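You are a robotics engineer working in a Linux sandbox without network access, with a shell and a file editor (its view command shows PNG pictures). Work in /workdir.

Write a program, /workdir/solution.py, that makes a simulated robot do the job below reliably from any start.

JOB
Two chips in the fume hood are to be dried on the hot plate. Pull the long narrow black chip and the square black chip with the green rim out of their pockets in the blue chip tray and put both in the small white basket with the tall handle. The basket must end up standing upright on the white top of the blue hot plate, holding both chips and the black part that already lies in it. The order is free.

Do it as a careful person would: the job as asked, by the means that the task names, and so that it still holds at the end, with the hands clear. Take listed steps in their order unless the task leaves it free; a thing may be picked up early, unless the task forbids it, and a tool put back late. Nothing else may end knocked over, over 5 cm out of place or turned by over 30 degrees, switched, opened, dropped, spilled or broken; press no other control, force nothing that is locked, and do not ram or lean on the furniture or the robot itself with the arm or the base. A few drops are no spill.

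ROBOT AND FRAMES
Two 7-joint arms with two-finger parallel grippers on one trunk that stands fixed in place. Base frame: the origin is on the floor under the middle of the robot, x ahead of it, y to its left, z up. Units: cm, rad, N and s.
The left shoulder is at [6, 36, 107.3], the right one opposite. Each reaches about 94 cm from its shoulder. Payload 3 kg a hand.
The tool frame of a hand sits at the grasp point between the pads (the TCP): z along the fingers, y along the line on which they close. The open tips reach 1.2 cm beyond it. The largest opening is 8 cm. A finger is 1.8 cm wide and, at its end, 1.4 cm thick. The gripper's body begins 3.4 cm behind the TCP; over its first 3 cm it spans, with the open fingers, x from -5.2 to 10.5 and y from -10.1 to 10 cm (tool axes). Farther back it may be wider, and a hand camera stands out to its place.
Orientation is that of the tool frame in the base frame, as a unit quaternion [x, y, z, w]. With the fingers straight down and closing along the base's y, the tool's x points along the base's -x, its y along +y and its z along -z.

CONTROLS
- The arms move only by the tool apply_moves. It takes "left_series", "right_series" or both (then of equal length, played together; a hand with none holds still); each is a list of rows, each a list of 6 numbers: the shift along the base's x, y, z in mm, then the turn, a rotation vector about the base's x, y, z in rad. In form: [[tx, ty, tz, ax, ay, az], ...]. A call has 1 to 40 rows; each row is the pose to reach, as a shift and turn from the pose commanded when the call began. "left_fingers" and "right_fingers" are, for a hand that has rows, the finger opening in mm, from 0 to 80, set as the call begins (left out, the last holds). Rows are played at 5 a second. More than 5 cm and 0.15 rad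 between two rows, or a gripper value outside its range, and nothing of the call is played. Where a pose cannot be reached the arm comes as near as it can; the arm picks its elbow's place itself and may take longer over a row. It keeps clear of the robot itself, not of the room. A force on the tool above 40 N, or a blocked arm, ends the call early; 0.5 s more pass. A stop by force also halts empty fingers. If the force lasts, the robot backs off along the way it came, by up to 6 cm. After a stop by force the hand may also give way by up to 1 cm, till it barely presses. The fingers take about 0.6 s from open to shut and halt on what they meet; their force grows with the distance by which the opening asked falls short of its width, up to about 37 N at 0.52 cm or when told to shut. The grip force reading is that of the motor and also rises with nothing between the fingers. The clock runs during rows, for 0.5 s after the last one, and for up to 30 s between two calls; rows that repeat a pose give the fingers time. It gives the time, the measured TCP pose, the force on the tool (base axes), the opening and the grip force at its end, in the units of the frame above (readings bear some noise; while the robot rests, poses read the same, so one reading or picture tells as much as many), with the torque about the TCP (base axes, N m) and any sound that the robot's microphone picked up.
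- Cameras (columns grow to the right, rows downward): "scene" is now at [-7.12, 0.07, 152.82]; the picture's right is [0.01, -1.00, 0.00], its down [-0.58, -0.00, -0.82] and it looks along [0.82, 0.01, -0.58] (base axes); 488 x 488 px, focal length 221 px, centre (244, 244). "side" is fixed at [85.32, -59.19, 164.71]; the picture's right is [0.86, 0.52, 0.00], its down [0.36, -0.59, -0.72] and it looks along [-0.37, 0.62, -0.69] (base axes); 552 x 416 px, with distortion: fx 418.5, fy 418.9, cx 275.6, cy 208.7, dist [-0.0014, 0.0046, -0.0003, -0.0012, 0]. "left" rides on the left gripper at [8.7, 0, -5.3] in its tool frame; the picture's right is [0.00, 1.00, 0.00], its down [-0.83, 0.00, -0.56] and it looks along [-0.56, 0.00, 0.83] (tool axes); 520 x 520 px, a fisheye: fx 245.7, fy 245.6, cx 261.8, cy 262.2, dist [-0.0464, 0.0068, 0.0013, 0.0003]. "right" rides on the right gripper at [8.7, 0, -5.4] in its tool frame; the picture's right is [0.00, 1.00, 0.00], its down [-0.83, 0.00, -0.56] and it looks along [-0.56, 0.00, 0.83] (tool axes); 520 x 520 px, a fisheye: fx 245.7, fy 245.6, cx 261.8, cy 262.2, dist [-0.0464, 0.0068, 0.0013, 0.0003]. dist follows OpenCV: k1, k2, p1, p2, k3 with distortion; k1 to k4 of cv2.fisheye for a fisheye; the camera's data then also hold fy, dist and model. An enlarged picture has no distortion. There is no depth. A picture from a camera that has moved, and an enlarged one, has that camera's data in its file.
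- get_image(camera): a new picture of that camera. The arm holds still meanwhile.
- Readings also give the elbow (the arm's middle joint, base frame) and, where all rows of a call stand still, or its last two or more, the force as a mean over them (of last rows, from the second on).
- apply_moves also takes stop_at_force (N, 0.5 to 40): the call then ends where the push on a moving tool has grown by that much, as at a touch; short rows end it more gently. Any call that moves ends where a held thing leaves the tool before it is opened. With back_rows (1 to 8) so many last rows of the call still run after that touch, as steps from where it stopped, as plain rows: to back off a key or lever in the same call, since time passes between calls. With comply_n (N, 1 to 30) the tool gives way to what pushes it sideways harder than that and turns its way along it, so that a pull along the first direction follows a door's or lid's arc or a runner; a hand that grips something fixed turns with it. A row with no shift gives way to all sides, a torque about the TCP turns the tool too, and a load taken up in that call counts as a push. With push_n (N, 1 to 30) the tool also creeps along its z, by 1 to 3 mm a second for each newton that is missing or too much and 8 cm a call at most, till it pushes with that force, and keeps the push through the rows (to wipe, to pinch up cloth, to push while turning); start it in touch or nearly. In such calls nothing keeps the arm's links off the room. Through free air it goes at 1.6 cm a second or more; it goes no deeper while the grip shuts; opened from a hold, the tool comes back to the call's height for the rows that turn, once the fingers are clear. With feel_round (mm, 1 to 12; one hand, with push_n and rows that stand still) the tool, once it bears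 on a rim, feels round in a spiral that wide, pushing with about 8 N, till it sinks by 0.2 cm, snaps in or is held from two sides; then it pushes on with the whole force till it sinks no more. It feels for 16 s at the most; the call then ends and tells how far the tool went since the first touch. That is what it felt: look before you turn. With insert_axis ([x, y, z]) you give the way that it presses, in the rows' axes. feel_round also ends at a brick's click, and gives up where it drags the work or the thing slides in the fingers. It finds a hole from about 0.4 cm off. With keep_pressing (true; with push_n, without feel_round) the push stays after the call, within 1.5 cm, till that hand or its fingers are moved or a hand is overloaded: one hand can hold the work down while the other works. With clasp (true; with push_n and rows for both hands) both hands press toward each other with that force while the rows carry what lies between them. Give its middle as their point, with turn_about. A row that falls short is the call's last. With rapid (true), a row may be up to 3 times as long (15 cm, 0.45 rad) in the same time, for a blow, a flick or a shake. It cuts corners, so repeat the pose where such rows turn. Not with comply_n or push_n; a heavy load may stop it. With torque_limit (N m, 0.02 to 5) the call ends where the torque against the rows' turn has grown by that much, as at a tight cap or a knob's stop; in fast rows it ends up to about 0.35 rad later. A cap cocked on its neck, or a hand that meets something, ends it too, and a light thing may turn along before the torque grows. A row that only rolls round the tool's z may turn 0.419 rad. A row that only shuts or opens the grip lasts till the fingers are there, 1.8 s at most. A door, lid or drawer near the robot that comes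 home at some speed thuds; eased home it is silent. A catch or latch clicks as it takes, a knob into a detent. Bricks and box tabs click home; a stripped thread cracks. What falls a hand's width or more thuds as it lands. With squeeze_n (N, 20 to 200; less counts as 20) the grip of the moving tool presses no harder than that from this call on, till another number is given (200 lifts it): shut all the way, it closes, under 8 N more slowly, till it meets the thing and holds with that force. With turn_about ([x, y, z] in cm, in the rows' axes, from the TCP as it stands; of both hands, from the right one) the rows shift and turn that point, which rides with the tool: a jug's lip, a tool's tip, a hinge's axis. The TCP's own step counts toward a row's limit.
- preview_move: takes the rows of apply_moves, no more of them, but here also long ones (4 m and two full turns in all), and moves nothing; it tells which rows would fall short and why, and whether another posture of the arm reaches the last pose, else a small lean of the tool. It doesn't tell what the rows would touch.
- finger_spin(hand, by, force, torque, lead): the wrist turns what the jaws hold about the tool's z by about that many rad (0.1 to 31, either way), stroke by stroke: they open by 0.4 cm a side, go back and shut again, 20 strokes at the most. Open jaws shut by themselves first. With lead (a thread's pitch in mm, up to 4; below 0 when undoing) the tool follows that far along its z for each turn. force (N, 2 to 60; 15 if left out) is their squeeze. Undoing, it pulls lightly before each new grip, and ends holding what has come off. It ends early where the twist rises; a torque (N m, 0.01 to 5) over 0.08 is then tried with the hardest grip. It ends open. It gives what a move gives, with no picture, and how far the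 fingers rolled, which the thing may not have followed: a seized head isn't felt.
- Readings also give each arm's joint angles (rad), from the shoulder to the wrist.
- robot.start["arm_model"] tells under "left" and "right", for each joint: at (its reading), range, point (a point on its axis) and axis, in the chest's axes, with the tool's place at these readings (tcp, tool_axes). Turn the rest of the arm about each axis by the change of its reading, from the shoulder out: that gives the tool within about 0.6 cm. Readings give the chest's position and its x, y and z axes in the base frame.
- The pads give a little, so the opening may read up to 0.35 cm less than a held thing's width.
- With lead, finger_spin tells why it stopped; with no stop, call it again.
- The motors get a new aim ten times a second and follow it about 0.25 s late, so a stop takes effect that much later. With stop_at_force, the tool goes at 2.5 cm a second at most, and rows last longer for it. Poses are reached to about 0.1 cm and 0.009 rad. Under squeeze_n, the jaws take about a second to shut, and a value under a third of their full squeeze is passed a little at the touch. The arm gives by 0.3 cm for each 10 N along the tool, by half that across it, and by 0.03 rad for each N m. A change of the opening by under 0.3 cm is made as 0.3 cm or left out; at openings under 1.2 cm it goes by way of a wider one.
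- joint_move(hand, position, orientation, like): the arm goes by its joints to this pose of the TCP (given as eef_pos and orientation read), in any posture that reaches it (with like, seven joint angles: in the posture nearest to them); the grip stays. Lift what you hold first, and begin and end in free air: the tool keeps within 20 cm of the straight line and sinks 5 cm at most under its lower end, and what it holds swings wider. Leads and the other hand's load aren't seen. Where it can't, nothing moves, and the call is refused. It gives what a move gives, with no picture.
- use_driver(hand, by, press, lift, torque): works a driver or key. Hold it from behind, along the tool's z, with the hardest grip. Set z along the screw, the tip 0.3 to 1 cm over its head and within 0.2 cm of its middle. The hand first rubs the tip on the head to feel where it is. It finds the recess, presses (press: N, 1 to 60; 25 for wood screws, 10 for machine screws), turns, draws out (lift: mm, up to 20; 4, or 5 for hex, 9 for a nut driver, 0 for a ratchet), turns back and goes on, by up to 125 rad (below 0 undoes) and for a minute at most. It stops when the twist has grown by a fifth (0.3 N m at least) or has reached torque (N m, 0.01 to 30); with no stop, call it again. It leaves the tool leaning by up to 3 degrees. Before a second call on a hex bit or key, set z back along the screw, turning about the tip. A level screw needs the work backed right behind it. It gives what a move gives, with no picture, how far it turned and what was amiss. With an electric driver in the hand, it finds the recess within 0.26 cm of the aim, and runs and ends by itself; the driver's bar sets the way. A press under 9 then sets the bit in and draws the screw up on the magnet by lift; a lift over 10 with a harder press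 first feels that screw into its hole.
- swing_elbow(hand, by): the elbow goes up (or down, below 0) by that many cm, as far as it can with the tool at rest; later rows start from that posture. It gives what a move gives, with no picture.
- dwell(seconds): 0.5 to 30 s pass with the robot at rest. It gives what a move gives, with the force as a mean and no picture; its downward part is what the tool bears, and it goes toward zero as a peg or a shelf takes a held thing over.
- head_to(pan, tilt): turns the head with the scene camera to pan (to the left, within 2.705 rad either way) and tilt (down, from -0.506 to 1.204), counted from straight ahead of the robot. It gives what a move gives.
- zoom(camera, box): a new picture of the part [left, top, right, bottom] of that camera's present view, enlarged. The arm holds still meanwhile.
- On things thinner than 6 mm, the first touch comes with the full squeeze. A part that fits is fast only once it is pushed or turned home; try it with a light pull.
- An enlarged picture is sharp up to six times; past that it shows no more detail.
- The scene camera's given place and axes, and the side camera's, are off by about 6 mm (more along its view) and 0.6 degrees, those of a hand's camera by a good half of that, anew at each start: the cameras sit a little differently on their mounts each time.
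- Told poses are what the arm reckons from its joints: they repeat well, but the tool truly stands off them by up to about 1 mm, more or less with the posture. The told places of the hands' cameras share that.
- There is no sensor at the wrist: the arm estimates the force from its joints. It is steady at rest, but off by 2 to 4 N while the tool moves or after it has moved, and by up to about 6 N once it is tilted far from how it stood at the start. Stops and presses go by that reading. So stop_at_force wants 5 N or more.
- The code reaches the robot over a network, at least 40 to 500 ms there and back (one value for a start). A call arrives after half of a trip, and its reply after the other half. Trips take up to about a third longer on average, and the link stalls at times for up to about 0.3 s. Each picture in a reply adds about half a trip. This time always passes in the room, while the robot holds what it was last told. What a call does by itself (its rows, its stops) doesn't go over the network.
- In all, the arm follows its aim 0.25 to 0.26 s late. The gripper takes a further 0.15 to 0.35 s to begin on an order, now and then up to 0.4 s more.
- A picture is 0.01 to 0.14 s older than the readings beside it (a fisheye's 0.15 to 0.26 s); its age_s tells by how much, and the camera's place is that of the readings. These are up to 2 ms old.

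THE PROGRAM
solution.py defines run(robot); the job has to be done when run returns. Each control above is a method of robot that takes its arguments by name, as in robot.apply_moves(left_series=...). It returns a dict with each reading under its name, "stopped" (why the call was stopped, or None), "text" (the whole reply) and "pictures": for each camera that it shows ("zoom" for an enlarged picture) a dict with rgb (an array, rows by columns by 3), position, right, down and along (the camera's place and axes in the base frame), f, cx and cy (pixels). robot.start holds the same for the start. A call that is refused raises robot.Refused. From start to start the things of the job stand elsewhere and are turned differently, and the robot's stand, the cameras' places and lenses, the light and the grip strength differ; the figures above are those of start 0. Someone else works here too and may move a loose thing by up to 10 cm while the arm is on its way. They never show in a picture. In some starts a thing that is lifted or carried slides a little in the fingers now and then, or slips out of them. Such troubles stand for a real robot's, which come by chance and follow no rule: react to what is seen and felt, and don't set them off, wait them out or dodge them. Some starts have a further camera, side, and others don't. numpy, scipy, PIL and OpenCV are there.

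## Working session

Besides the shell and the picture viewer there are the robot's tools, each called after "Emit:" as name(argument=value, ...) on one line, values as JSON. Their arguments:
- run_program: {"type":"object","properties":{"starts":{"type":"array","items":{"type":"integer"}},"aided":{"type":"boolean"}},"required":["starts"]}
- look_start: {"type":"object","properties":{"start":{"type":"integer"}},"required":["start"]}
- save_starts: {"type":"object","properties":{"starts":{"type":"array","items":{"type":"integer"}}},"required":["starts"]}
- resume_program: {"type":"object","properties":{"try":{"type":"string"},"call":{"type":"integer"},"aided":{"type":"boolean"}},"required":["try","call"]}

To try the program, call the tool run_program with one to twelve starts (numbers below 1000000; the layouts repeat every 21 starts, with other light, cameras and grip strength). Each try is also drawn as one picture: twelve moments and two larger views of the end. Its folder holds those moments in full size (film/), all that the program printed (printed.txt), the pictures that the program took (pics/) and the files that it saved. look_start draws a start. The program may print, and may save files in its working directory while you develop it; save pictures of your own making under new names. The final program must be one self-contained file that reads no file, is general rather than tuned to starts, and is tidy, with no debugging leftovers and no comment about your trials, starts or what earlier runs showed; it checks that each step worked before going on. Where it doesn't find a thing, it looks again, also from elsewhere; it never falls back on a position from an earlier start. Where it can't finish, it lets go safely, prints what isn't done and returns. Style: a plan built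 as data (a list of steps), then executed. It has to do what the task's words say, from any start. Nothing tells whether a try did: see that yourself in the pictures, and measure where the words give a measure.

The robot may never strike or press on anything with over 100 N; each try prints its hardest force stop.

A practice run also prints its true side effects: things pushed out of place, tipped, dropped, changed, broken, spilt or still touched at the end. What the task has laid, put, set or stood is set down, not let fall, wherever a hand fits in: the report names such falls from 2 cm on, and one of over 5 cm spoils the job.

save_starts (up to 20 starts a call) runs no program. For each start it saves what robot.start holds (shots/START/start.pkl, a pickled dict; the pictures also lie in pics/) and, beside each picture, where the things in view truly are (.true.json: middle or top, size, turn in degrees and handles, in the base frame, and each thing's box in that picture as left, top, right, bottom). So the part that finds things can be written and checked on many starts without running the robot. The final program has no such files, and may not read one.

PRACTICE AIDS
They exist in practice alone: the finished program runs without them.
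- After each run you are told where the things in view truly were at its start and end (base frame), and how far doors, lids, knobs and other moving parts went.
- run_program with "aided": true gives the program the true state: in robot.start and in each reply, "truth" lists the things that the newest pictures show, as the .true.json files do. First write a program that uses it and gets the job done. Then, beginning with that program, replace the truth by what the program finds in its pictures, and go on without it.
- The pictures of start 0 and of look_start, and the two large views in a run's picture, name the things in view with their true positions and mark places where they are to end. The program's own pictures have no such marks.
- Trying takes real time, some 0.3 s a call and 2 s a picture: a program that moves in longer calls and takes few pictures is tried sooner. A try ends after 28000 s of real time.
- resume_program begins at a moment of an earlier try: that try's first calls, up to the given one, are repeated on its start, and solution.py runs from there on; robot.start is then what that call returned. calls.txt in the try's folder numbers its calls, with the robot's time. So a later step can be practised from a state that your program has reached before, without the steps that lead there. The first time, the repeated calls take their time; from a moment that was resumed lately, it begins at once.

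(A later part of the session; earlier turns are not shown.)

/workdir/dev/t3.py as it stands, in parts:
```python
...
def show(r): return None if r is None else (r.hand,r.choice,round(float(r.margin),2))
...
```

```bash
cd /workdir; grep -v "joint" runs/017_start42/dev.log | cut -c1-175 | grep -v "power module\|chip tray" | head -150
```

```text
      truth long chip [62.7, -7.2, 88.5] -35.0 tilt 6
      truth dipping basket [65.6, -30.6, 95.2] -19.0 tilt 0
      truth ball grid chip [57.5, -11.0, 88.1] -90.0 tilt 0
  1 apply l t=2.2 [23.98, 21.25, 126.55] F [-0.6, -0.5, -0.1] w 7.99 g 0.1   
  2 apply l t=4.5 [21.99, 41.95, 114.02] F [1.5, -0.3, 0.5] w 7.99 g 0.0   
  3 apply r t=6.9 [23.98, -29.71, 129.75] F [0.5, 0.6, -0.6] w 7.99 g 0.2   
  4 apply r t=9.1 [22.0, -42.01, 114.04] F [-0.5, 0.7, -0.8] w 7.99 g 0.1   
    survey {'hot ': ([69.6, 22.4, 97.0, -0.8], [-0.4, 0.4]), 'tray': ([60.8, -6.1, 87.5, 0.0], None), 'bask': ([65.5, -30.4, 87.5, -18.8], [-0.1, 0.1]), 'squa': ([58.1, -11.1,
## Step: check the head's camera against a hand's
    route right (0, 20, 0) margin 1.00 [ 0.73  0.22 -0.35  1.87 -0.09  0.74  0.46] cpu 3
    measure right square chip found None ERR None
    route right (0, 40, 0) margin 1.00 [ 0.03  0.17  0.04  2.01 -0.2   0.27  0.24] cpu 4
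    measure right basket found None ERR None
    survey {'hot ': ([69.0, 22.4, 97.0, -0.4], [-1.0, 0.4]), 'tray': ([60.4, -6.1, 87.5, 0.4], None), 'bask': ([65.2, -30.4, 87.5, -18.0], [-0.3, 0.1]), 'squa': ([57.7, -11.1,
## Step: lay the long chip in the basket
    route left (180, -20, False) margin 1.00 [ 0.79  0.81 -0.24  1.1   0.18  1.25 -0.01] cpu 8
  35 apply l t=55.1 [67.04, -9.64, 98.13] F [-1.7, 0.2, 0.3] w 3.0 g 0.0 {'left_fingers': 30.0}  
    measure left long chip found [ 62.91  -7.39  87.9  146.61] ERR [ 0.21 -0.19  1.61]
  37 apply l t=57.4 [63.12, -7.58, 91.16] F [0.4, -0.4, 2.4] w 3.0 g 0.2   
  38 apply l t=59.0 [63.2, -7.5, 89.7] F [-1.0, 0.0, 2.4] w 3.0 g 0.0 {'stop_at_force': 8}  
  39 apply l t=60.4 [63.19, -7.52, 89.51] F [-1.7, 0.8, 2.6] w 3.0 g 0.1   
      truth long chip [62.7, -7.2, 88.5] -36.0 tilt 6
  40 apply l t=61.7 [63.19, -7.52, 89.5] F [-2.1, 1.1, 5.3] w 3.0 g 0.0   
      truth long chip [62.8, -7.2, 88.5] -37.0 tilt 6
  41 apply l t=63.1 [63.19, -7.53, 89.51] F [-1.3, 0.6, 2.1] w 3.0 g 0.1   
      truth long chip [62.8, -7.2, 88.6] -35.0 tilt 4
      truth ball grid chip [57.6, -10.9, 88.1] -90.0 tilt 0
  42 apply l t=65.9 [63.21, -7.46, 89.53] F [-1.0, 0.5, 2.1] w 1.35 g 18.3 {'left_fingers': 0.0}  
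      truth long chip [62.8, -7.2, 89.8] -35.0 tilt 4
  43 apply l t=67.8 [63.19, -7.49, 90.76] F [0.2, -0.6, -0.1] w 1.35 g 17.8   
      truth long chip [62.8, -7.3, 93.2] -35.0 tilt 4
  44 apply l t=69.4 [63.2, -7.56, 94.15] F [-0.2, -0.2, 0.0] w 1.35 g 18.1   
      truth long chip [63.3, -7.2, 98.5] -33.0 tilt 4
  45 apply l t=71.0 [63.68, -7.44, 99.46] F [-1.8, -0.5, 0.3] w 1.35 g 18.1   
      truth long chip [62.0, -27.9, 101.2] -38.0 tilt 31
  46 apply l t=74.2 [62.03, -28.0, 102.54] F [1.2, 0.9, -0.1] w 1.35 g 17.4   
      truth long chip [62.1, -27.9, 101.1] -38.0 tilt 31
  47 apply l t=75.3 [62.15, -27.95, 102.41] F [0.8, 1.6, 0.0] w 1.35 g 17.8   
    measure left basket found [ 65.   -30.28  87.5  -19.11] ERR [-0.5   0.29 -0.11]
      truth long chip [65.4, -30.5, 95.5] -39.0 tilt 46
  49 apply l t=77.8 [65.21, -30.38, 96.84] F [1.5, -0.9, 1.0] w 1.35 g 17.6   
      truth long chip [65.5, -30.5, 92.6] -39.0 tilt 46
  50 apply l t=79.9 [65.23, -30.34, 93.86] F [-0.7, -2.8, 1.9] w 1.35 g 17.5 {'stop_at_force': 7}  
      truth long chip [65.5, -30.5, 92.4] -39.0 tilt 46
  51 apply l t=81.3 [65.22, -30.36, 93.72] F [-0.5, -2.4, 1.8] w 1.35 g 17.9   
      truth long chip [65.5, -30.5, 92.2] -39.0 tilt 46
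  52 apply l t=82.6 [65.22, -30.35, 93.49] F [0.5, -2.6, 2.4] w 1.35 g 17.8   
      truth long chip [65.5, -30.5, 92.0] -39.0 tilt 46
  53 apply l t=84.0 [65.22, -30.37, 93.26] F [1.0, -0.9, 1.9] w 1.35 g 17.5   
      truth long chip [65.5, -30.5, 91.8] -39.0 tilt 46
  54 apply l t=85.4 [65.2, -30.38, 93.03] F [1.1, -0.1, 2.5] w 1.35 g 17.5   
      truth long chip [65.5, -30.5, 91.6] -39.0 tilt 46
  55 apply l t=86.8 [65.22, -30.37, 92.93] F [0.0, 0.3, 1.6] w 1.35 g 17.7   
      truth long chip [65.5, -30.5, 91.4] -39.0 tilt 46
  56 apply l t=88.1 [65.24, -30.36, 92.7] F [-0.3, -0.5, 2.4] w 1.35 g 17.5   
      truth long chip [66.2, -31.0, 89.7] -30.0 tilt 0
  57 apply l t=89.7 [65.24, -30.36, 92.7] F [-0.3, -0.5, 2.5] w 1.95 g 0.1 {'left_fingers': 19.0}  
  58 apply l t=91.9 [65.22, -30.37, 96.69] F [0.0, -1.9, -0.8] w 1.95 g 0.1   
  59 apply l t=93.6 [62.38, -28.05, 102.56] F [0.0, 0.8, 1.0] w 1.95 g 0.1   
    survey {'hot ': ([69.1, 22.4, 97.0, -0.4], [-0.9, 0.4]), 'tray': ([60.5, -5.8, 87.5, 0.8], None), 'bask': ([65.2, -30.4, 87.5, -18.0], [-0.3, 0.1]), 'squa': ([57.9, -11.0,
## Step: lay the square chip in the basket
    route left (270, -20, False) margin 1.00 [ 0.25  0.86  0.83  1.27 -0.63  1.27 -0.49] cpu 13
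  75 apply l t=119.8 [57.9, -16.15, 98.12] F [0.6, -0.1, 2.0] w 4.36 g 0.0 {'left_fingers': 43.0}  
    measure left square chip found [ 57.62 -11.01  87.9    0.36] ERR [ 0.02 -0.11  0.36]
  77 apply l t=122.1 [57.6, -11.18, 91.43] F [1.5, 0.9, 0.4] w 4.36 g 0.1   
  78 apply l t=123.7 [57.62, -11.16, 90.0] F [0.6, -0.5, 2.7] w 4.36 g 0.1 {'stop_at_force': 8}  
  79 apply l t=125.1 [57.62, -11.14, 89.78] F [0.8, -0.3, 4.7] w 4.36 g 0.0   
      truth ball grid chip [57.6, -11.0, 88.1] -90.0 tilt 0
  80 apply l t=126.5 [57.59, -11.19, 89.76] F [1.6, 0.8, 7.9] w 4.36 g 0.0   
      truth ball grid chip [57.6, -11.0, 88.1] -89.0 tilt 0
  81 apply l t=127.8 [57.6, -11.22, 89.73] F [-0.9, 2.8, 19.4] w 4.36 g 0.4   
      truth ball grid chip [57.6, -11.1, 88.1] -90.0 tilt 0
  82 apply l t=130.4 [57.63, -11.25, 89.68] F [1.5, -0.7, 17.9] w 3.4 g 16.5 {'left_fingers': 0.0}  
      truth ball grid chip [57.5, -10.9, 88.8] -90.0 tilt 1
  83 apply l t=132.6 [57.56, -11.16, 90.35] F [0.9, -0.4, 0.7] w 3.4 g 16.8   
      truth ball grid chip [57.6, -12.7, 88.7] -90.0 tilt 0
  84 apply l t=134.6 [57.58, -12.93, 90.25] F [0.9, -1.1, 1.9] w 3.4 g 17.4   
      truth ball grid chip [57.5, -12.6, 88.3] -89.0 tilt 6
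  85 apply l t=136.3 [57.59, -12.93, 90.35] F [2.0, -1.0, 0.4] w 4.29 g 0.2 {'left_fingers': 43.0}  
  86 apply l t=137.6 [57.61, -12.92, 91.85] F [0.1, -1.8, 0.2] w 4.29 g 0.0   
  87 apply l t=139.4 [57.53, -13.73, 91.17] F [-0.7, 0.2, -0.3] w 4.29 g 0.0   
  88 apply l t=140.9 [57.62, -13.73, 89.72] F [-1.3, -0.3, 1.1] w 4.29 g 0.0 {'stop_at_force': 8}  
      truth ball grid chip [57.5, -12.5, 88.3] -89.0 tilt 6
  89 apply l t=142.3 [57.63, -13.74, 89.53] F [-1.8, -1.4, 3.1] w 4.29 g 0.0   
      truth ball grid chip [57.6, -12.5, 88.3] -89.0 tilt 6
  90 apply l t=143.7 [57.64, -13.74, 89.52] F [-2.7, -0.6, 5.8] w 4.29 g 0.0   
      truth ball grid chip [57.6, -12.4, 88.3] -89.0 tilt 6
  91 apply l t=145.1 [57.64, -13.74, 89.53] F [-1.8, -1.7, 2.4] w 4.29 g 0.0   
      truth ball grid chip [57.6, -12.3, 88.3] -90.0 tilt 6
  92 apply l t=147.4 [57.63, -13.74, 89.54] F [-1.6, -1.0, 1.9] w 3.4 g 17.1 {'left_fingers': 0.0}  
      truth ball grid chip [57.6, -12.3, 89.5] -90.0 tilt 6
  93 apply l t=149.4 [57.64, -13.74, 90.76] F [-0.7, -0.3, -1.4] w 3.4 g 17.6   
      truth ball grid chip [57.6, -12.4, 92.8] -90.0 tilt 7
  94 apply l t=150.9 [57.65, -13.74, 94.12] F [-0.3, 0.1, -0.5] w 3.4 g 17.1   
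      truth ball grid chip [57.9, -12.5, 98.2] -90.0 tilt 7
  95 apply l t=152.5 [57.91, -13.93, 99.47] F [-0.3, 0.7, -0.3] w 3.4 g 17.1   
      truth ball grid chip [61.5, -27.5, 100.7] -38.0 tilt 32
  96 apply l t=156.2 [62.04, -27.97, 102.51] F [0.3, -0.6, -0.3] w 3.4 g 17.2   
      truth ball grid chip [61.4, -27.5, 100.7] -38.0 tilt 32
  97 apply l t=157.4 [62.03, -28.0, 102.51] F [0.7, -0.1, 1.3] w 3.4 g 16.8   
    measure left basket found [ 65.02 -30.28  87.5  -19.11] ERR [-0.48  0.29 -0.11]
      truth ball grid chip [65.4, -30.4, 94.5] -38.0 tilt 46
  99 apply l t=159.9 [65.6, -30.6, 96.48] F [-0.8, 0.1, 1.5] w 3.4 g 17.4   
      truth ball grid chip [65.4, -30.4, 91.8] -39.0 tilt 47
  100 apply l t=161.9 [65.63, -30.62, 93.69] F [-1.3, -0.1, 1.9] w 3.4 g 17.0 {'stop_at_force': 7}  
      truth ball grid chip [65.4, -30.4, 91.5] -39.0 tilt 47
  101 apply l t=163.3 [65.63, -30.63, 93.44] F [-1.7, -1.0, 0.7] w 3.4 g 16.9   
      truth long chip [66.3, -31.1, 89.7] -30.0 tilt 0
      truth ball grid chip [65.4, -30.4, 91.3] -39.0 tilt 47
  102 apply l t=164.7 [65.62, -30.63, 93.24] F [-1.6, -1.0, 1.3] w 3.4 g 17.5   
      truth long chip [66.4, -31.2, 89.7] -30.0 tilt 0
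      truth ball grid chip [65.4, -30.4, 91.2] -39.0 tilt 47
  103 apply l t=166.1 [65.59, -30.64, 93.08] F [-2.1, -0.4, 0.4] w 3.4 g 17.4   
      truth long chip [66.4, -31.3, 89.7] -31.0 tilt 1
      truth ball grid chip [65.3, -30.4, 91.0] -39.0 tilt 47
  104 apply l t=167.4 [65.58, -30.62, 92.92] F [-2.6, -0.7, 2.5] w 3.4 g 17.4   
      truth long chip [66.5, -31.5, 89.7] -33.0 tilt 0
      truth dipping basket [65.7, -30.7, 95.2] -19.0 tilt 0
      truth ball grid chip [65.3, -30.4, 90.7] -39.0 tilt 47
  105 apply l t=168.8 [65.56, -30.6, 92.68] F [-0.5, -1.1, 2.1] w 3.4 g 16.8   
      truth long chip [66.6, -31.5, 89.7] -33.0 tilt 0
  106 apply l t=170.2 [65.57, -30.59, 92.63] F [-0.7, -0.4, 4.6] w 3.4 g 17.4   
  107 apply l t=171.6 [65.56, -30.59, 92.64] F [-0.8, -0.6, 2.7] w 3.4 g 16.9   
      truth ball grid chip [64.5, -29.4, 89.9] -17.0 tilt 22
  108 apply l t=173.3 [65.57, -30.59, 92.64] F [-1.2, -1.2, 1.2] w 3.89 g 0.0 {'left_fingers': 39.5}  
  109 apply l t=175.3 [65.6, -30.65, 96.51] F [-1.2, -1.2, 0.2] w 3.89 g 0.1   
  110 apply l t=176.9 [62.31, -28.07, 102.49] F [0.7, -0.5, 1.9] w 3.89 g 0.0   
    survey {'hot ': ([69.1, 22.4, 97.0, 0.0], [-0.9, 0.4]), 'tray': ([60.9, -5.9, 87.5, 1.1], None), 'bask': ([65.3, -30.5, 87.5, -18.0], [-0.4, 0.2])}
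## Step: stand the basket on the hot plate
    route right (array([ 69.05,  22.45,  97.  , -18.  ]), 90, 50, np.float64(0.0)) margin 1.00 [-1.46  0.92  1.57  2.02 -0.13  0.81 -1.23] cpu 18
  125 apply r t=202.1 [67.46, -34.34, 109.89] F [0.8, -0.6, -1.3] w 4.39 g 0.0 {'right_fingers': 44.0}  
    measure right basket found [ 65.58 -31.08  87.5  -18.39] ERR [-0.03 -0.41  0.61]
  127 apply r t=204.3 [67.79, -34.23, 104.03] F [0.8, -1.4, -1.7] w 4.39 g 0.2   
  128 apply r t=206.1 [68.69, -31.81, 101.81] F [-0.1, -1.7, -2.2] w 4.39 g 0.0   
      truth ball grid chip [64.4, -29.4, 89.9] -17.0 tilt 22
  129 apply r t=208.4 [68.69, -31.81, 101.81] F [-0.1, -1.6, -1.9] w 0.76 g 28.5 {'right_fingers': 0.0}  
      truth long chip [66.6, -31.5, 92.2] -33.0 tilt 0
      truth dipping basket [65.7, -30.6, 97.7] -19.0 tilt 0
      truth ball grid chip [64.4, -29.3, 92.4] -17.0 tilt 22
  130 apply r t=210.4 [68.7, -31.74, 104.31] F [1.1, -0.3, -3.6] w 0.76 g 28.9   
      truth long chip [68.3, -4.2, 92.2] -33.0 tilt 0
      truth dipping basket [67.4, -3.4, 97.7] -19.0 tilt 0
      truth ball grid chip [66.2, -2.0, 92.4] -17.0 tilt 22
  132 apply r t=215.2 [70.41, -4.45, 104.3] F [0.5, -0.7, -3.2] w 0.76 g 29.3   
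      truth long chip [68.4, -4.3, 101.7] -32.0 tilt 0
      truth dipping basket [67.5, -3.5, 107.2] -18.0 tilt 0
      truth ball grid chip [66.2, -2.2, 101.9] -16.0 tilt 22
  133 apply r t=217.4 [70.5, -4.56, 113.76] F [0.8, -1.5, -2.4] w 0.76 g 28.9   
      truth long chip [70.0, 21.6, 101.7] -32.0 tilt 0
      truth dipping basket [69.1, 22.5, 107.2] -18.0 tilt 0
```

View /workdir/runs/017_start43/film.png

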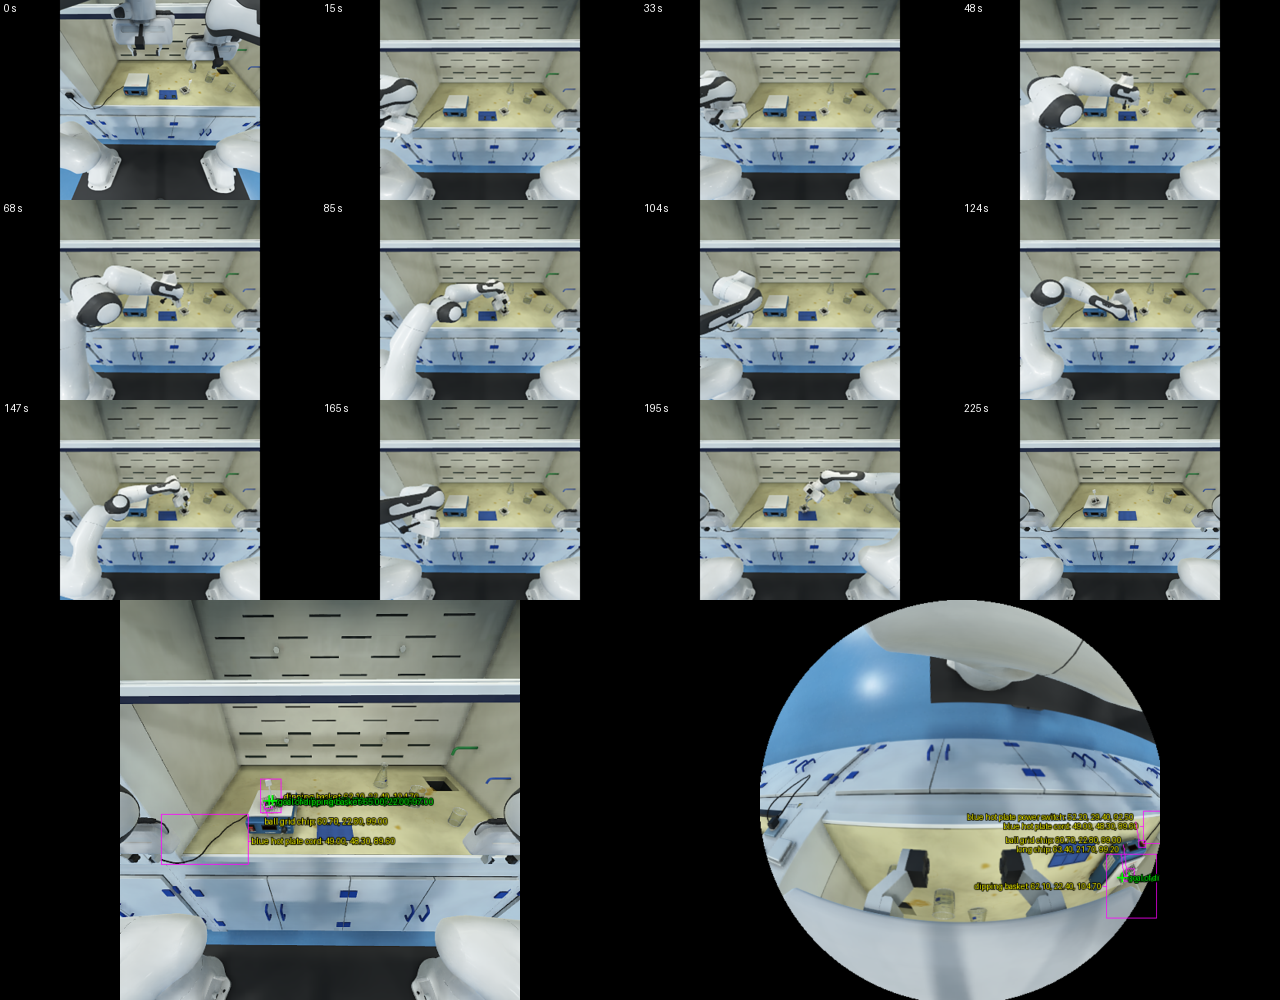

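Emit:
run_program(starts=[44,45,46,47,48,49,50,51,52], aided=true)

```text
start 44: the program ran to its end; ended at 309 s after 177 calls; force stops 4, the hardest at 64 N; side effects: none; picture: runs/018_start44/film.png
truly, at the start (base frame, cm): long chip middle [53.0, -20.4, 88.5], turned -77.0 degrees; dipping basket middle [69.8, -14.4, 95.2], turned -98.0 degrees; ball grid chip middle [47.5, -21.0, 88.1], turned -90.0 degrees; blue hot plate top top [60.0, 12.0, 97.0], turned -90.0 degrees
truly, at the end (base frame, cm): long chip middle [70.7, -14.1, 90.0], turned -86.0 degrees; dipping basket middle [69.8, -14.4, 95.2], turned -98.0 degrees; ball grid chip middle [67.9, -14.5, 89.3], turned -8.0 degrees; blue hot plate top top [60.0, 12.0, 97.0], turned -90.0 degrees; blue hot plate plug middle [34.8, 52.4, 103.0], turned -90.0 degrees; beaker middle [56.0, -72.0, 91.1], turned -60.0 degrees; first fume hood nitrogen valve middle [34.8, 65.6, 118.0], turned to 0.0 degrees (shut 0.0, open 90.0); first fume hood water valve middle [34.8, 65.6, 127.0], turned to 0.0 degrees (shut 0.0, open 90.0); beaker middle [70.0, -58.0, 92.3], turned -90.0 degrees; blue hot plate cord middle [44.0, 38.3, 89.6]; chip tray middle [50.2, -16.4, 87.8], turned -90.0 degrees; blue hot plate power switch middle [47.2, 19.4, 92.5], turned to -13.0 degrees (shut -13.0, open 13.0)
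truly, parts that move: first fume hood nitrogen valve turns from 0 (shut) to 90 (open) degrees: 0 at the start, 0 to 0 on the way, 0 at the end; first fume hood water valve turns from 0 (shut) to 90 (open) degrees: 0 at the start, 0 to 0 on the way, 0 at the end; blue hot plate power switch turns from -13 (shut) to 13 (open) degrees: -13 at the start, -13 to -13 on the way, -13 at the end; blue hot plate heat dial turns from 0 (shut) to 240 (open) degrees: 0 at the start, 0 to 0 on the way, 0 at the end
Setback: the right arm finds no free way
Setback: the right arm finds no free way
Setback: joint_move was refused: it found no way there; nothing moved
Setback: the right arm was stopped on its way: stopped (right hand): the force on the tool passed its limit at 49 N (the readings are from after the stop); the commanded pose is now the measured one
Setback: the right arm was stopped on its way: stopped (right hand): the force on the tool passed its limit at 40 N (the readings are from after the stop); the commanded pose is now the measured one
Setback: the right arm was stopped on its way: stopped (right hand): the force on the tool passed its limit at 64 N (the readings are from after the stop); the commanded pose is now the measured one
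Setback: the right arm was stopped on its way: stopped (right hand): the force on the tool passed its limit at 40 N (the readings are from after the stop); the commanded pose is now the measured one

start 45: the program ran to its end; ended at 426 s after 315 calls; force stops 0; side effects: none; picture: runs/018_start45/film.png
truly, at the start (base frame, cm): long chip middle [58.2, -21.2, 88.3], turned -67.0 degrees; dipping basket middle [77.5, -32.6, 95.2], turned -124.0 degrees; ball grid chip middle [57.5, -26.0, 88.1], turned -90.0 degrees; blue hot plate top top [70.0, 7.0, 97.0], turned -90.0 degrees; chip tray middle [60.0, -21.0, 87.8], turned -90.0 degrees; blue hot plate heat dial middle [56.7, 0.6, 92.2], turned to 0.0 degrees (shut 0.0, open 240.0)
truly, at the end (base frame, cm): long chip middle [56.7, -35.9, 88.3], turned 179.0 degrees; dipping basket middle [58.0, -38.2, 95.2], turned -2.0 degrees; ball grid chip middle [57.5, -26.0, 88.1], turned -90.0 degrees; blue hot plate top top [70.0, 7.0, 97.0], turned -90.0 degrees; power module middle [57.2, -39.7, 88.6], turned -2.0 degrees; blue hot plate plug middle [44.8, 47.4, 103.0], turned -90.0 degrees; chip tray middle [60.0, -21.0, 87.8], turned -90.0 degrees; first fume hood nitrogen valve middle [44.8, 60.6, 118.0], turned to 0.0 degrees (shut 0.0, open 90.0); first fume hood water valve middle [44.8, 60.6, 127.0], turned to 0.0 degrees (shut 0.0, open 90.0); beaker middle [80.0, -63.0, 92.3], turned -90.0 degrees; beaker middle [66.0, -77.0, 91.1], turned -60.0 degrees; conical flask middle [98.0, -50.0, 94.5], turned -90.0 degrees; blue hot plate cord middle [54.0, 33.3, 89.6]; second fume hood socket switch middle [44.0, 47.4, 152.5], turned to 13.0 degrees (shut -13.0, open 13.0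)
truly, parts that move: blue hot plate heat dial turns from 0 (shut) to 240 (open) degrees: 0 at the start, 0 to 0 on the way, 0 at the end; first fume hood nitrogen valve turns from 0 (shut) to 90 (open) degrees: 0 at the start, 0 to 0 on the way, 0 at the end; first fume hood water valve turns from 0 (shut) to 90 (open) degrees: 0 at the start, 0 to 0 on the way, 0 at the end; second fume hood socket switch turns from -13 (shut) to 13 (open) degrees: 13 at the start, 13 to 13 on the way, 13 at the end; blue hot plate power switch turns from -13 (shut) to 13 (open) degrees: -13 at the start, -13 to -13 on the way, -13 at the end

start 46: the program ran to its end; ended at 341 s after 241 calls; force stops 0; side effects: none; picture: runs/018_start46/film.png
truly, at the start (base frame, cm): long chip middle [59.7, -2.1, 88.6], turned -92.0 degrees; dipping basket middle [79.5, -3.5, 95.2], turned -108.0 degrees; ball grid chip middle [57.5, -11.0, 88.1], turned -90.0 degrees; blue hot plate top top [70.0, 22.0, 97.0], turned -90.0 degrees; blue hot plate heat dial middle [56.7, 15.6, 92.2], turned to 0.0 degrees (shut 0.0, open 240.0); blue hot plate power switch middle [57.2, 29.4, 92.5], turned to -13.0 degrees (shut -13.0, open 13.0)
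truly, at the end (base frame, cm): long chip middle [70.9, 21.5, 99.2], turned -95.0 degrees; dipping basket middle [70.3, 22.7, 104.7], turned -108.0 degrees; ball grid chip middle [68.9, 24.2, 98.8], turned -108.0 degrees; blue hot plate top top [70.0, 22.0, 97.0], turned -90.0 degrees; blue hot plate plug middle [44.8, 62.4, 103.0], turned -90.0 degrees; blue hot plate cord middle [54.0, 48.3, 89.6]; blue hot plate power switch middle [57.2, 29.4, 92.5], turned to -13.0 degrees (shut -13.0, open 13.0)
truly, parts that move: blue hot plate heat dial turns from 0 (shut) to 240 (open) degrees: 0 at the start, 0 to 0 on the way, 0 at the end; blue hot plate power switch turns from -13 (shut) to 13 (open) degrees: -13 at the start, -13 to -13 on the way, -13 at the end
Setback: the fingers do not hold the square chip
Setback: the fingers do not hold the square chip
Done: the basket stands on the hot plate with both chips in it.

start 47: the program ran to its end; ended at 345 s after 204 calls; force stops 0; side effects: none; picture: runs/018_start47/film.png
truly, at the start (base frame, cm): long chip middle [53.0, -7.4, 88.5], turned -90.0 degrees; dipping basket middle [73.2, -37.0, 95.2], turned -145.0 degrees; ball grid chip middle [47.5, -16.0, 88.1], turned -90.0 degrees; blue hot plate top top [60.0, 17.0, 97.0], turned -90.0 degrees; second fume hood sash middle [42.6, -18.5, 177.8], slid to 55.0 (shut 0.0, open 55.0)
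truly, at the end (base frame, cm): long chip middle [59.9, 15.6, 99.5], turned -23.0 degrees; dipping basket middle [59.4, 16.7, 104.7], turned -60.0 degrees; ball grid chip middle [59.7, 17.9, 99.7], turned -110.0 degrees; blue hot plate top top [60.0, 17.0, 97.0], turned -90.0 degrees; blue hot plate plug middle [34.8, 57.4, 103.0], turned -90.0 degrees; blue hot plate cord middle [44.0, 43.3, 89.6]; blue hot plate power switch middle [47.2, 24.4, 92.5], turned to -13.0 degrees (shut -13.0, open 13.0)
truly, parts that move: second fume hood sash slides from 0 (shut) to 550 (open) mm: 550 at the start, 550 to 550 on the way, 550 at the end; first fume hood nitrogen valve turns from 0 (shut) to 90 (open) degrees: 0 at the start, 0 to 0 on the way, 0 at the end; blue hot plate power switch turns from -13 (shut) to 13 (open) degrees: -13 at the start, -13 to -13 on the way, -13 at the end; blue hot plate heat dial turns from 0 (shut) to 240 (open) degrees: 0 at the start, 0 to 0 on the way, 0 at the end
Done: the basket stands on the hot plate with both chips in it.

start 48: the program ran to its end; ended at 131 s after 93 calls; force stops 0; side effects: none; picture: runs/018_start48/film.png
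truly, at the start (base frame, cm): long chip middle [51.4, -1.3, 88.5], turned -166.0 degrees; dipping basket middle [54.2, -22.3, 95.2], turned 8.0 degrees; ball grid chip middle [47.5, -11.0, 88.1], turned -90.0 degrees; blue hot plate top top [60.0, 22.0, 97.0], turned -90.0 degrees; second fume hood sash middle [42.6, -13.5, 177.8], slid to 55.0 (shut 0.0, open 55.0)
truly, at the end (base frame, cm): long chip middle [51.4, -1.3, 88.5], turned -166.0 degrees; dipping basket middle [51.5, -28.5, 95.2], turned 4.0 degrees; ball grid chip middle [47.5, -11.0, 88.1], turned -90.0 degrees; blue hot plate top top [60.0, 22.0, 97.0], turned -90.0 degrees; blue hot plate cord middle [44.0, 48.3, 89.6]; blue hot plate power switch middle [47.2, 29.4, 92.5], turned to -13.0 degrees (shut -13.0, open 13.0); power module middle [51.4, -28.5, 88.6], turned 4.0 degrees; blue hot plate heat dial middle [46.7, 15.6, 92.2], turned to 0.0 degrees (shut 0.0, open 240.0)
truly, parts that move: second fume hood sash slides from 0 (shut) to 550 (open) mm: 550 at the start, 550 to 550 on the way, 550 at the end; blue hot plate power switch turns from -13 (shut) to 13 (open) degrees: -13 at the start, -13 to -13 on the way, -13 at the end; blue hot plate heat dial turns from 0 (shut) to 240 (open) degrees: 0 at the start, 0 to 0 on the way, 0 at the end
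Setback: there is no better place for the basket
Setback: there is no better place for the basket
Setback: there is no better place for the basket
Setback: there is no better place for the basket
Setback: there is no better place for the basket
Setback: there is no better place for the basket
Setback: there is no better place for the basket
Setback: there is no better place for the basket

start 49: the program ran to its end; ended at 103 s after 68 calls; force stops 1, the hardest at 70 N; side effects: none; picture: runs/018_start49/film.png
truly, at the start (base frame, cm): long chip middle [49.9, -2.4, 88.6], turned 39.0 degrees; dipping basket middle [82.4, -6.0, 95.2], turned 30.0 degrees; ball grid chip middle [47.5, -11.0, 88.1], turned -90.0 degrees; blue hot plate top top [60.0, 22.0, 97.0], turned -90.0 degrees; blue hot plate heat dial middle [46.7, 15.6, 92.2], turned to 0.0 degrees (shut 0.0, open 240.0); blue hot plate power switch middle [47.2, 29.4, 92.5], turned to -13.0 degrees (shut -13.0, open 13.0)
truly, at the end (base frame, cm): long chip middle [49.9, -2.4, 88.6], turned 39.0 degrees; dipping basket middle [82.4, -6.0, 95.2], turned 30.0 degrees; ball grid chip middle [47.5, -11.0, 88.1], turned -90.0 degrees; blue hot plate top top [60.0, 22.0, 97.0], turned -90.0 degrees; blue hot plate plug middle [34.8, 62.4, 103.0], turned -90.0 degrees; blue hot plate cord middle [44.0, 48.3, 89.6]; blue hot plate power switch middle [47.2, 29.4, 92.5], turned to -13.0 degrees (shut -13.0, open 13.0); blue hot plate heat dial middle [46.7, 15.6, 92.2], turned to 0.0 degrees (shut 0.0, open 240.0)
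truly, parts that move: blue hot plate heat dial turns from 0 (shut) to 240 (open) degrees: 0 at the start, 0 to 0 on the way, 0 at the end; blue hot plate power switch turns from -13 (shut) to 13 (open) degrees: -13 at the start, -13 to -13 on the way, -13 at the end; first fume hood nitrogen valve turns from 0 (shut) to 90 (open) degrees: 0 at the start, 0 to 0 on the way, 0 at the end
Setback: the right arm was stopped on its way: stopped (right hand): the force on the tool passed its limit at 70 N (the readings are from after the stop); the commanded pose is now the measured one
Setback: there is no better place for the basket
Setback: there is no better place for the basket
Setback: there is no better place for the basket
Setback: there is no better place for the basket
Setback: there is no better place for the basket
Setback: there is no better place for the basket
Setback: there is no better place for the basket
Setback: there is no better place for the basket

start 50: the program ran to its end; ended at 288 s after 197 calls; force stops 0; side effects: none; picture: runs/018_start50/film.png
truly, at the start (base frame, cm): long chip middle [46.5, -11.5, 88.5], turned 31.0 degrees; dipping basket middle [74.3, -10.3, 95.2], turned -58.0 degrees; ball grid chip middle [47.5, -16.0, 88.1], turned -90.0 degrees; blue hot plate top top [60.0, 17.0, 97.0], turned -90.0 degrees; blue hot plate heat dial middle [46.7, 10.6, 92.2], turned to 0.0 degrees (shut 0.0, open 240.0)
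truly, at the end (base frame, cm): long chip middle [61.4, 17.9, 99.2], turned 3.0 degrees; dipping basket middle [61.6, 18.0, 104.7], turned 16.0 degrees; ball grid chip middle [61.6, 18.1, 99.8], turned 17.0 degrees; blue hot plate top top [60.0, 17.0, 97.0], turned -90.0 degrees; blue hot plate cord middle [44.0, 43.3, 89.6]; blue hot plate power switch middle [47.2, 24.4, 92.5], turned to -13.0 degrees (shut -13.0, open 13.0)
truly, parts that move: blue hot plate heat dial turns from 0 (shut) to 240 (open) degrees: 0 at the start, 0 to 0 on the way, 0 at the end; first fume hood nitrogen valve turns from 0 (shut) to 90 (open) degrees: 0 at the start, 0 to 0 on the way, 0 at the end; first fume hood water valve turns from 0 (shut) to 90 (open) degrees: 0 at the start, 0 to 0 on the way, 0 at the end; blue hot plate power switch turns from -13 (shut) to 13 (open) degrees: -13 at the start, -13 to -13 on the way, -13 at the end
Done: the basket stands on the hot plate with both chips in it.

start 51: the program ran to its end; ended at 310 s after 201 calls; force stops 0; side effects: none; picture: runs/018_start51/film.png
truly, at the start (base frame, cm): long chip middle [57.3, -7.2, 88.3], turned -160.0 degrees; dipping basket middle [70.3, -26.8, 95.2], turned -178.0 degrees; ball grid chip middle [52.5, -6.0, 88.1], turned -90.0 degrees; blue hot plate top top [65.0, 27.0, 97.0], turned -90.0 degrees; blue hot plate heat dial middle [51.7, 20.6, 92.2], turned to 0.0 degrees (shut 0.0, open 240.0); chip tray middle [55.0, -1.0, 87.8], turned -90.0 degrees
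truly, at the end (base frame, cm): long chip middle [64.5, 26.8, 99.2], turned -121.0 degrees; dipping basket middle [64.6, 27.5, 104.7], turned -169.0 degrees; ball grid chip middle [65.0, 27.5, 99.8], turned -143.0 degrees; blue hot plate top top [65.0, 27.0, 97.0], turned -90.0 degrees; blue hot plate plug middle [39.8, 67.4, 103.0], turned -90.0 degrees; blue hot plate power switch middle [52.2, 34.4, 92.5], turned to -13.0 degrees (shut -13.0, open 13.0); blue hot plate cord middle [49.0, 53.3, 89.6]; blue hot plate heat dial middle [51.7, 20.6, 92.2], turned to 0.0 degrees (shut 0.0, open 240.0)
truly, parts that move: blue hot plate heat dial turns from 0 (shut) to 240 (open) degrees: 0 at the start, 0 to 0 on the way, 0 at the end; blue hot plate power switch turns from -13 (shut) to 13 (open) degrees: -13 at the start, -13 to -13 on the way, -13 at the end
Setback: joint_move was refused: it found no way there; nothing moved
Done: the basket stands on the hot plate with both chips in it.

start 52: the program ran to its end; ended at 332 s after 202 calls; force stops 0; side effects: none; picture: runs/018_start52/film.png
truly, at the start (base frame, cm): long chip middle [72.2, -20.4, 88.3], turned -75.0 degrees; dipping basket middle [74.6, -42.6, 95.2], turned 125.0 degrees; ball grid chip middle [67.5, -31.0, 88.1], turned -90.0 degrees; blue hot plate top top [80.0, 2.0, 97.0], turned -90.0 degrees; blue hot plate heat dial middle [66.7, -4.4, 92.2], turned to 0.0 degrees (shut 0.0, open 240.0); blue hot plate power switch middle [67.2, 9.4, 92.5], turned to -13.0 degrees (shut -13.0, open 13.0)
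truly, at the end (base frame, cm): long chip middle [81.0, 2.0, 99.2], turned 62.0 degrees; dipping basket middle [80.5, 1.8, 104.7], turned 62.0 degrees; ball grid chip middle [80.5, 2.0, 99.8], turned -26.0 degrees; blue hot plate top top [80.0, 2.0, 97.0], turned -90.0 degrees; blue hot plate plug middle [54.8, 42.4, 103.0], turned -90.0 degrees; first fume hood nitrogen valve middle [54.8, 55.6, 118.0], turned to 0.0 degrees (shut 0.0, open 90.0); first fume hood water valve middle [54.8, 55.6, 127.0], turned to 0.0 degrees (shut 0.0, open 90.0)
truly, parts that move: blue hot plate heat dial turns from 0 (shut) to 240 (open) degrees: 0 at the start, 0 to 0 on the way, 0 at the end; blue hot plate power switch turns from -13 (shut) to 13 (open) degrees: -13 at the start, -13 to -13 on the way, -13 at the end; first fume hood nitrogen valve turns from 0 (shut) to 90 (open) degrees: 0 at the start, 0 to 0 on the way, 0 at the end; first fume hood water valve turns from 0 (shut) to 90 (open) degrees: 0 at the start, 0 to 0 on the way, 0 at the end; second fume hood right socket flap turns from 0 (shut) to 120 (open) degrees: 0 at the start, 0 to 0 on the way, 0 at the end
Setback: the right hand did not get through: stopped in row 2 (right hand): the held thing left the tool; the commanded pose is now the measured one
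Done: the basket stands on the hot plate with both chips in it.
```

```bash
cd /workdir; cat > dev/show.sh <<'E'
#!/bin/bash
# show.sh run [pattern-to-keep]
grep -E "^##|route|measure|survey|stopped${2:+|$2}" runs/$1/dev.log | sed 's/; the commanded.*//; s/np.float64//g; s/array//g' | cut -c1-${W:-230}
E
chmod +x dev/show.sh; dev/show.sh 018_start49 joint | head -30; echo; dev/show.sh 018_start44 | head -40;  grep -A25 "Step: stand the basket on" runs/018_start44/dev.log | grep -v truth | cut -c1-150 | head -50
```

```text
    survey {'hot ': ([60.7, 21.6, 97.0, -0.4], [0.7, -0.4]), 'tray': ([51.4, -6.7, 87.5, 0.4], None), 'bask': ([82.6, -6.8, 87.5, 29.6], [0.3, -0.7]), 'squa': ([48.8, -11.8, 87.9, -0.4], [1.3, -0.8]), 'long': ([51.5, -3.3, 87.9, 4
## Step: check the head's camera against a hand's
    route left (0, 0, 0) margin 0.97 [ 1.19  0.59 -0.6   1.39  0.33  1.26  0.57] cpu 3
  13 joint l t=15.0 [17.19, 39.81, 112.48] F [-1.9, -1.0, 1.3] w 8.0 g 0.1   
  14 joint l t=16.8 [29.57, 27.13, 105.62] F [-2.3, -0.2, 2.4] w 8.0 g 0.1   
  15 joint l t=18.5 [32.7, 10.89, 91.44] F [-1.1, -0.5, 1.6] w 8.0 g 0.1   
  16 joint l t=20.1 [46.3, -1.42, 96.18] F [-2.0, -1.5, 2.0] w 8.0 g 0.1   
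  17 joint l t=21.5 [57.82, -11.73, 104.84] F [-0.6, -2.0, -1.3] w 8.0 g 0.0   
    measure left square chip found None ERR None
    route right (0, 40, 7) margin 1.00 [ 0.62  0.72 -0.36  1.2  -0.06  0.61  0.46] cpu 4
  19 joint l t=24.2 [44.86, 0.11, 98.81] F [-0.1, -1.9, 1.4] w 8.0 g 0.1   
  20 joint l t=25.6 [30.53, 13.19, 97.15] F [0.8, -0.7, 2.2] w 8.0 g 0.0   
  21 joint l t=27.8 [26.44, 41.14, 105.79] F [-2.6, -0.4, 3.0] w 8.0 g 0.1   
  22 joint l t=29.5 [23.89, 41.35, 108.42] F [-2.7, 0.0, 1.7] w 8.0 g 0.1   
  23 joint l t=31.2 [22.04, 41.95, 113.99] F [-0.1, 0.5, 0.0] w 8.0 g 0.1   
  24 joint r t=33.9 [31.76, -39.93, 108.74] F [1.3, 0.0, -0.6] w 8.0 g 0.0   
  25 joint r t=35.7 [37.96, -36.28, 98.34] F [1.2, 0.4, -1.4] w 8.0 g 0.1   
  26 joint r t=37.8 [43.18, -11.05, 99.19] F [1.8, -0.2, -1.9] w 8.0 g 0.1   
  27 joint r t=39.9 [31.0, 17.27, 97.07] F [-1.6, 0.0, -1.1] w 8.0 g 0.0   
  28 joint r t=42.1 [61.28, 12.9, 103.22] F [0.2, 0.0, 0.3] w 8.0 g 0.0   
  29 joint r t=43.6 [85.58, -6.7, 111.4] F [-0.5, -0.3, -0.8] w 8.0 g 0.0   
    measure right basket found [82.2  -6.18 87.5  31.5 ] ERR [-0.11 -0.13  1.5 ]
  31 joint r t=47.1 [67.85, -12.41, 96.31] F [0.5, -0.1, -1.2] w 8.0 g 0.1   
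  32 joint r t=48.6 [48.84, -20.67, 91.1] F [0.7, 0.9, -1.1] w 8.0 g 0.0  stopped (right hand): the force on the tool passed its limit at 70 N (the readings are from after the stop)
## Setback: the right arm was stopped on its way: stopped (right hand): the force on the tool passed its limit at 70 N (the readings are from after the stop)
  33 joint r t=51.2 [37.09, -23.58, 92.37] F [2.2, 1.7, -1.3] w 8.0 g 0.1   
  34 joint r t=52.6 [34.03, -31.65, 97.81] F [1.4, 2.2, -2.6] w 8.0 g 0.0   
  35 joint r t=54.1 [30.06, -37.22, 107.78] F [0.7, 1.1, -1.2] w 8.0 g 0.0   
  36 joint r t=55.6 [21.97, -41.96, 114.04] F [0.6, 1.5, 0.1] w 8.0 g 0.1   
    survey {'hot ': ([60.1, 22.3, 97.0, -0.4], [0.1, 0.3]), 'tray': ([50.6, -6.0, 87.5, 0.0], None), 'bask': ([81.9, -6.0, 87.5, 29.6], [-0.5, 0.0]), 'squa': ([47.9, -11.1, 87.9, 0.4], [0.4, -0.1]), 'long': ([50.7, -2.7, 87.9, 40.

    survey {'hot ': ([59.7, 12.3, 97.0, 0.4], [-0.3, 0.3]), 'tray': ([49.9, -16.3, 87.5, 0.8], None), 'bask': ([68.8, -14.5, 87.5, -98.6], [-1.0, -0.2]), 'squa': ([47.3, -21.3, 87.9, 0.0], [-0.2, -0.3]), 'long': ([53.1, -20.8, 87.
## Step: check the head's camera against a hand's
    route left (0, 0, 0) margin 1.00 [ 0.8   0.79  0.08  0.95 -0.06  1.41  0.87] cpu 3
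    measure left square chip found [ 47.72 -21.01  87.9    1.11] ERR [ 0.22 -0.01  1.11]
    route right (0, 0, 0) margin 1.00 [ 0.04  0.75  0.41  1.08 -0.28  1.36  0.41] cpu 4
## Setback: the right arm finds no free way
    survey {'hot ': ([59.7, 12.3, 97.0, 0.4], [-0.3, 0.3]), 'tray': ([49.9, -16.2, 87.5, 1.1], None), 'bask': ([68.8, -14.5, 87.5, -98.6], [-1.0, -0.2]), 'squa': ([47.3, -21.3, 87.9, 0.0], [-0.2, -0.3]), 'long': ([53.1, -20.8, 87.
## Step: check the head's camera against a hand's
    route left (0, 0, 0) margin 1.00 [ 0.8   0.79  0.08  0.95 -0.06  1.41  0.87] cpu 8
    measure left square chip found [ 47.72 -20.98  87.9    1.5 ] ERR [0.22 0.02 1.5 ]
    route right (0, 0, 0) margin 1.00 [ 0.04  0.75  0.41  1.08 -0.28  1.36  0.41] cpu 9
## Setback: the right arm finds no free way
    survey {'hot ': ([59.7, 12.3, 97.0, 0.4], [-0.3, 0.3]), 'tray': ([49.9, -16.2, 87.5, 1.1], None), 'bask': ([68.8, -14.5, 87.5, -98.6], [-1.0, -0.2]), 'squa': ([47.3, -21.3, 87.9, 0.0], [-0.2, -0.3]), 'long': ([53.1, -20.8, 87.
## Step: check the head's camera against a hand's
    route left (0, 0, 0) margin 1.00 [ 0.8   0.79  0.08  0.95 -0.06  1.41  0.87] cpu 14
    measure left square chip found [ 47.69 -20.94  87.9    1.89] ERR [0.19 0.06 1.89]
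    route right (0, 0, 0) margin 1.00 [ 0.04  0.75  0.41  1.08 -0.28  1.36  0.41] cpu 15
    measure right basket found [ 69.85 -14.35  87.5  -98.25] ERR [ 0.04 -0.05 -0.25]
## Setback: joint_move was refused: it found no way there; nothing moved
    survey {'hot ': ([61.0, 12.6, 97.0, 0.4], [1.0, 0.6]), 'tray': ([50.4, -16.0, 87.5, 0.4], None), 'bask': ([69.6, -14.2, 87.5, -98.2], [-0.3, 0.1]), 'squa': ([47.7, -21.1, 87.9, 0.0], [0.2, -0.1]), 'long': ([53.6, -20.6, 87.9, 
## Step: lay the long chip in the basket
    route left (180, 0, True) margin 0.94 [ 1.16  0.95 -0.5   0.92  0.42  1.35 -0.68] cpu 22
    measure left long chip found [ 53.12 -20.57  87.9  100.5 ] ERR [ 0.12 -0.17 -2.5 ]
    measure left basket found [ 69.85 -13.73  87.5   81.75] ERR [  0.04   0.57 179.75]
    survey {'hot ': ([61.0, 12.6, 97.0, 0.4], [1.0, 0.6]), 'tray': ([50.4, -16.0, 87.5, 0.4], None), 'bask': ([69.6, -14.2, 87.5, -98.2], [-0.3, 0.1]), 'squa': ([47.7, -21.0, 87.9, 0.4], [0.2, -0.0])}
## Step: lay the square chip in the basket
    route left (180, 0, False) margin 0.49 [ 0.64  0.52  0.43  1.63 -0.24  1.05 -1.99] cpu 27
    measure left square chip found [ 47.46 -20.93  87.9    0.  ] ERR [-0.04  0.07  0.  ]
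    measure left basket found [ 69.85 -13.65  87.5   81.75] ERR [  0.04   0.65 179.75]
    survey {'hot ': ([61.0, 12.6, 97.0, 0.4], [1.0, 0.6]), 'tray': ([50.7, -16.3, 87.5, 0.0], None), 'bask': ([69.6, -14.1, 87.5, -98.2], [-0.3, 0.2])}
## Step: stand the basket on the hot plate
    route right (([ 61.  ,  12.65,  97.  , -68.25]), 180, 50, (30.0)) margin 1.00 [-1.15  0.93  1.52  1.93 -0.15  0.78 -1.18] cpu 31
  163 joint r t=283.4 [44.7, -50.12, 91.71] F [-1.1, -1.1, 5.8] w 7.95 g 0.1  stopped (right hand): the force on the tool passed its limit at 49 N (the readings are from after the stop)
## Setback: the right arm was stopped on its way: stopped (right hand): the force on the tool passed its limit at 49 N (the readings are from after the stop)
  164 joint r t=285.6 [43.35, -50.46, 91.73] F [-0.9, 1.2, 1.8] w 7.95 g 0.1  stopped (right hand): the force on the tool passed its limit at 40 N (the readings are from after the stop)
## Setback: the right arm was stopped on its way: stopped (right hand): the force on the tool passed its limit at 40 N (the readings are from after the stop)
    survey {'hot ': ([61.0, 12.6, 97.0, 0.4], [1.0, 0.6]), 'tray': ([50.7, -16.3, 87.5, 0.0], None), 'bask': ([69.6, -14.1, 87.5, -98.2], [-0.3, 0.2])}
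## Step: stand the basket on the hot plate
    route right (([ 61.05,  12.65,  97.  , -68.25]), 180, 50, (30.0)) margin 1.00 [-1.15  0.93  1.52  1.93 -0.15  0.78 -1.18] cpu 37
  176 joint r t=306.5 [44.69, -49.95, 91.71] F [0.4, 1.0, 7.0] w 7.92 g 0.1  stopped (right hand): the force on the tool passed its limit at 64 N (the readings are from after the stop)
## Step: stand the basket on the hot plate
    route right (array([ 61.  ,  12.65,  97.  , -68.25]), 180, 50, np.float64(30.0)) margin 1.00 [-1.15  0.93  1.52  1.93 -0.15  0.78 -1.18] cpu 31
  160 joint r t=278.2 [32.16, -42.38, 101.22] F [0.2, -0.1, 0.7] w 8.0 g 0.0   
  161 joint r t=280.2 [35.38, -49.26, 96.56] F [-0.9, 0.8, 0.8] w 8.0 g 0.1   
  162 joint r t=282.1 [40.33, -52.7, 91.96] F [0.0, 1.3, 1.5] w 8.0 g 0.1   
  163 joint r t=283.4 [44.7, -50.12, 91.71] F [-1.1, -1.1, 5.8] w 7.95 g 0.1  stopped (right hand): the force on the tool passed its limit at 49 N (th
## Setback: the right arm was stopped on its way: stopped (right hand): the force on the tool passed its limit at 49 N (the readings are from after th
  164 joint r t=285.6 [43.35, -50.46, 91.73] F [-0.9, 1.2, 1.8] w 7.95 g 0.1  stopped (right hand): the force on the tool passed its limit at 40 N (th
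## Setback: the right arm was stopped on its way: stopped (right hand): the force on the tool passed its limit at 40 N (the readings are from after th
  165 joint r t=288.2 [21.68, -52.23, 93.18] F [0.7, 0.0, 0.7] w 8.0 g 0.0   
  166 joint r t=289.8 [18.32, -50.71, 104.72] F [1.0, 0.4, 1.1] w 8.0 g 0.1   
  167 joint r t=291.4 [20.99, -47.04, 109.95] F [-0.3, 1.0, 0.3] w 8.0 g 0.0   
  168 joint r t=293.1 [22.03, -41.99, 114.0] F [-1.1, -0.1, -0.5] w 8.0 g 0.0   
    survey {'hot ': ([61.0, 12.6, 97.0, 0.4], [1.0, 0.6]), 'tray': ([50.7, -16.3, 87.5, 0.0], None), 'bask': ([69.6, -14.1, 87.5, -98.2], [-0.3, 0.2])
## Step: stand the basket on the hot plate
    route right (array([ 61.05,  12.65,  97.  , -68.25]), 180, 50, np.float64(30.0)) margin 1.00 [-1.15  0.93  1.52  1.93 -0.15  0.78 -1.18] cpu 37
  173 joint r t=300.7 [32.19, -42.36, 101.25] F [0.6, 0.5, 1.2] w 8.0 g 0.1   
  174 joint r t=303.4 [35.28, -49.09, 96.54] F [-0.2, 1.4, 0.4] w 8.0 g 0.0   
  175 joint r t=305.1 [40.24, -52.59, 91.96] F [-0.4, 1.7, 1.6] w 7.95 g 0.0   
  176 joint r t=306.5 [44.69, -49.95, 91.71] F [0.4, 1.0, 7.0] w 7.92 g 0.1  stopped (right hand): the force on the tool passed its limit at 64 N (the
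## Setback: the right arm was stopped on its way: stopped (right hand): the force on the tool passed its limit at 64 N (the readings are from after th
  177 joint r t=308.8 [40.16, -51.33, 91.69] F [0.3, -0.3, 4.0] w 7.95 g 0.1  stopped (right hand): the force on the tool passed its limit at 40 N (th
## Setback: the right arm was stopped on its way: stopped (right hand): the force on the tool passed its limit at 40 N (the readings are from after th
```

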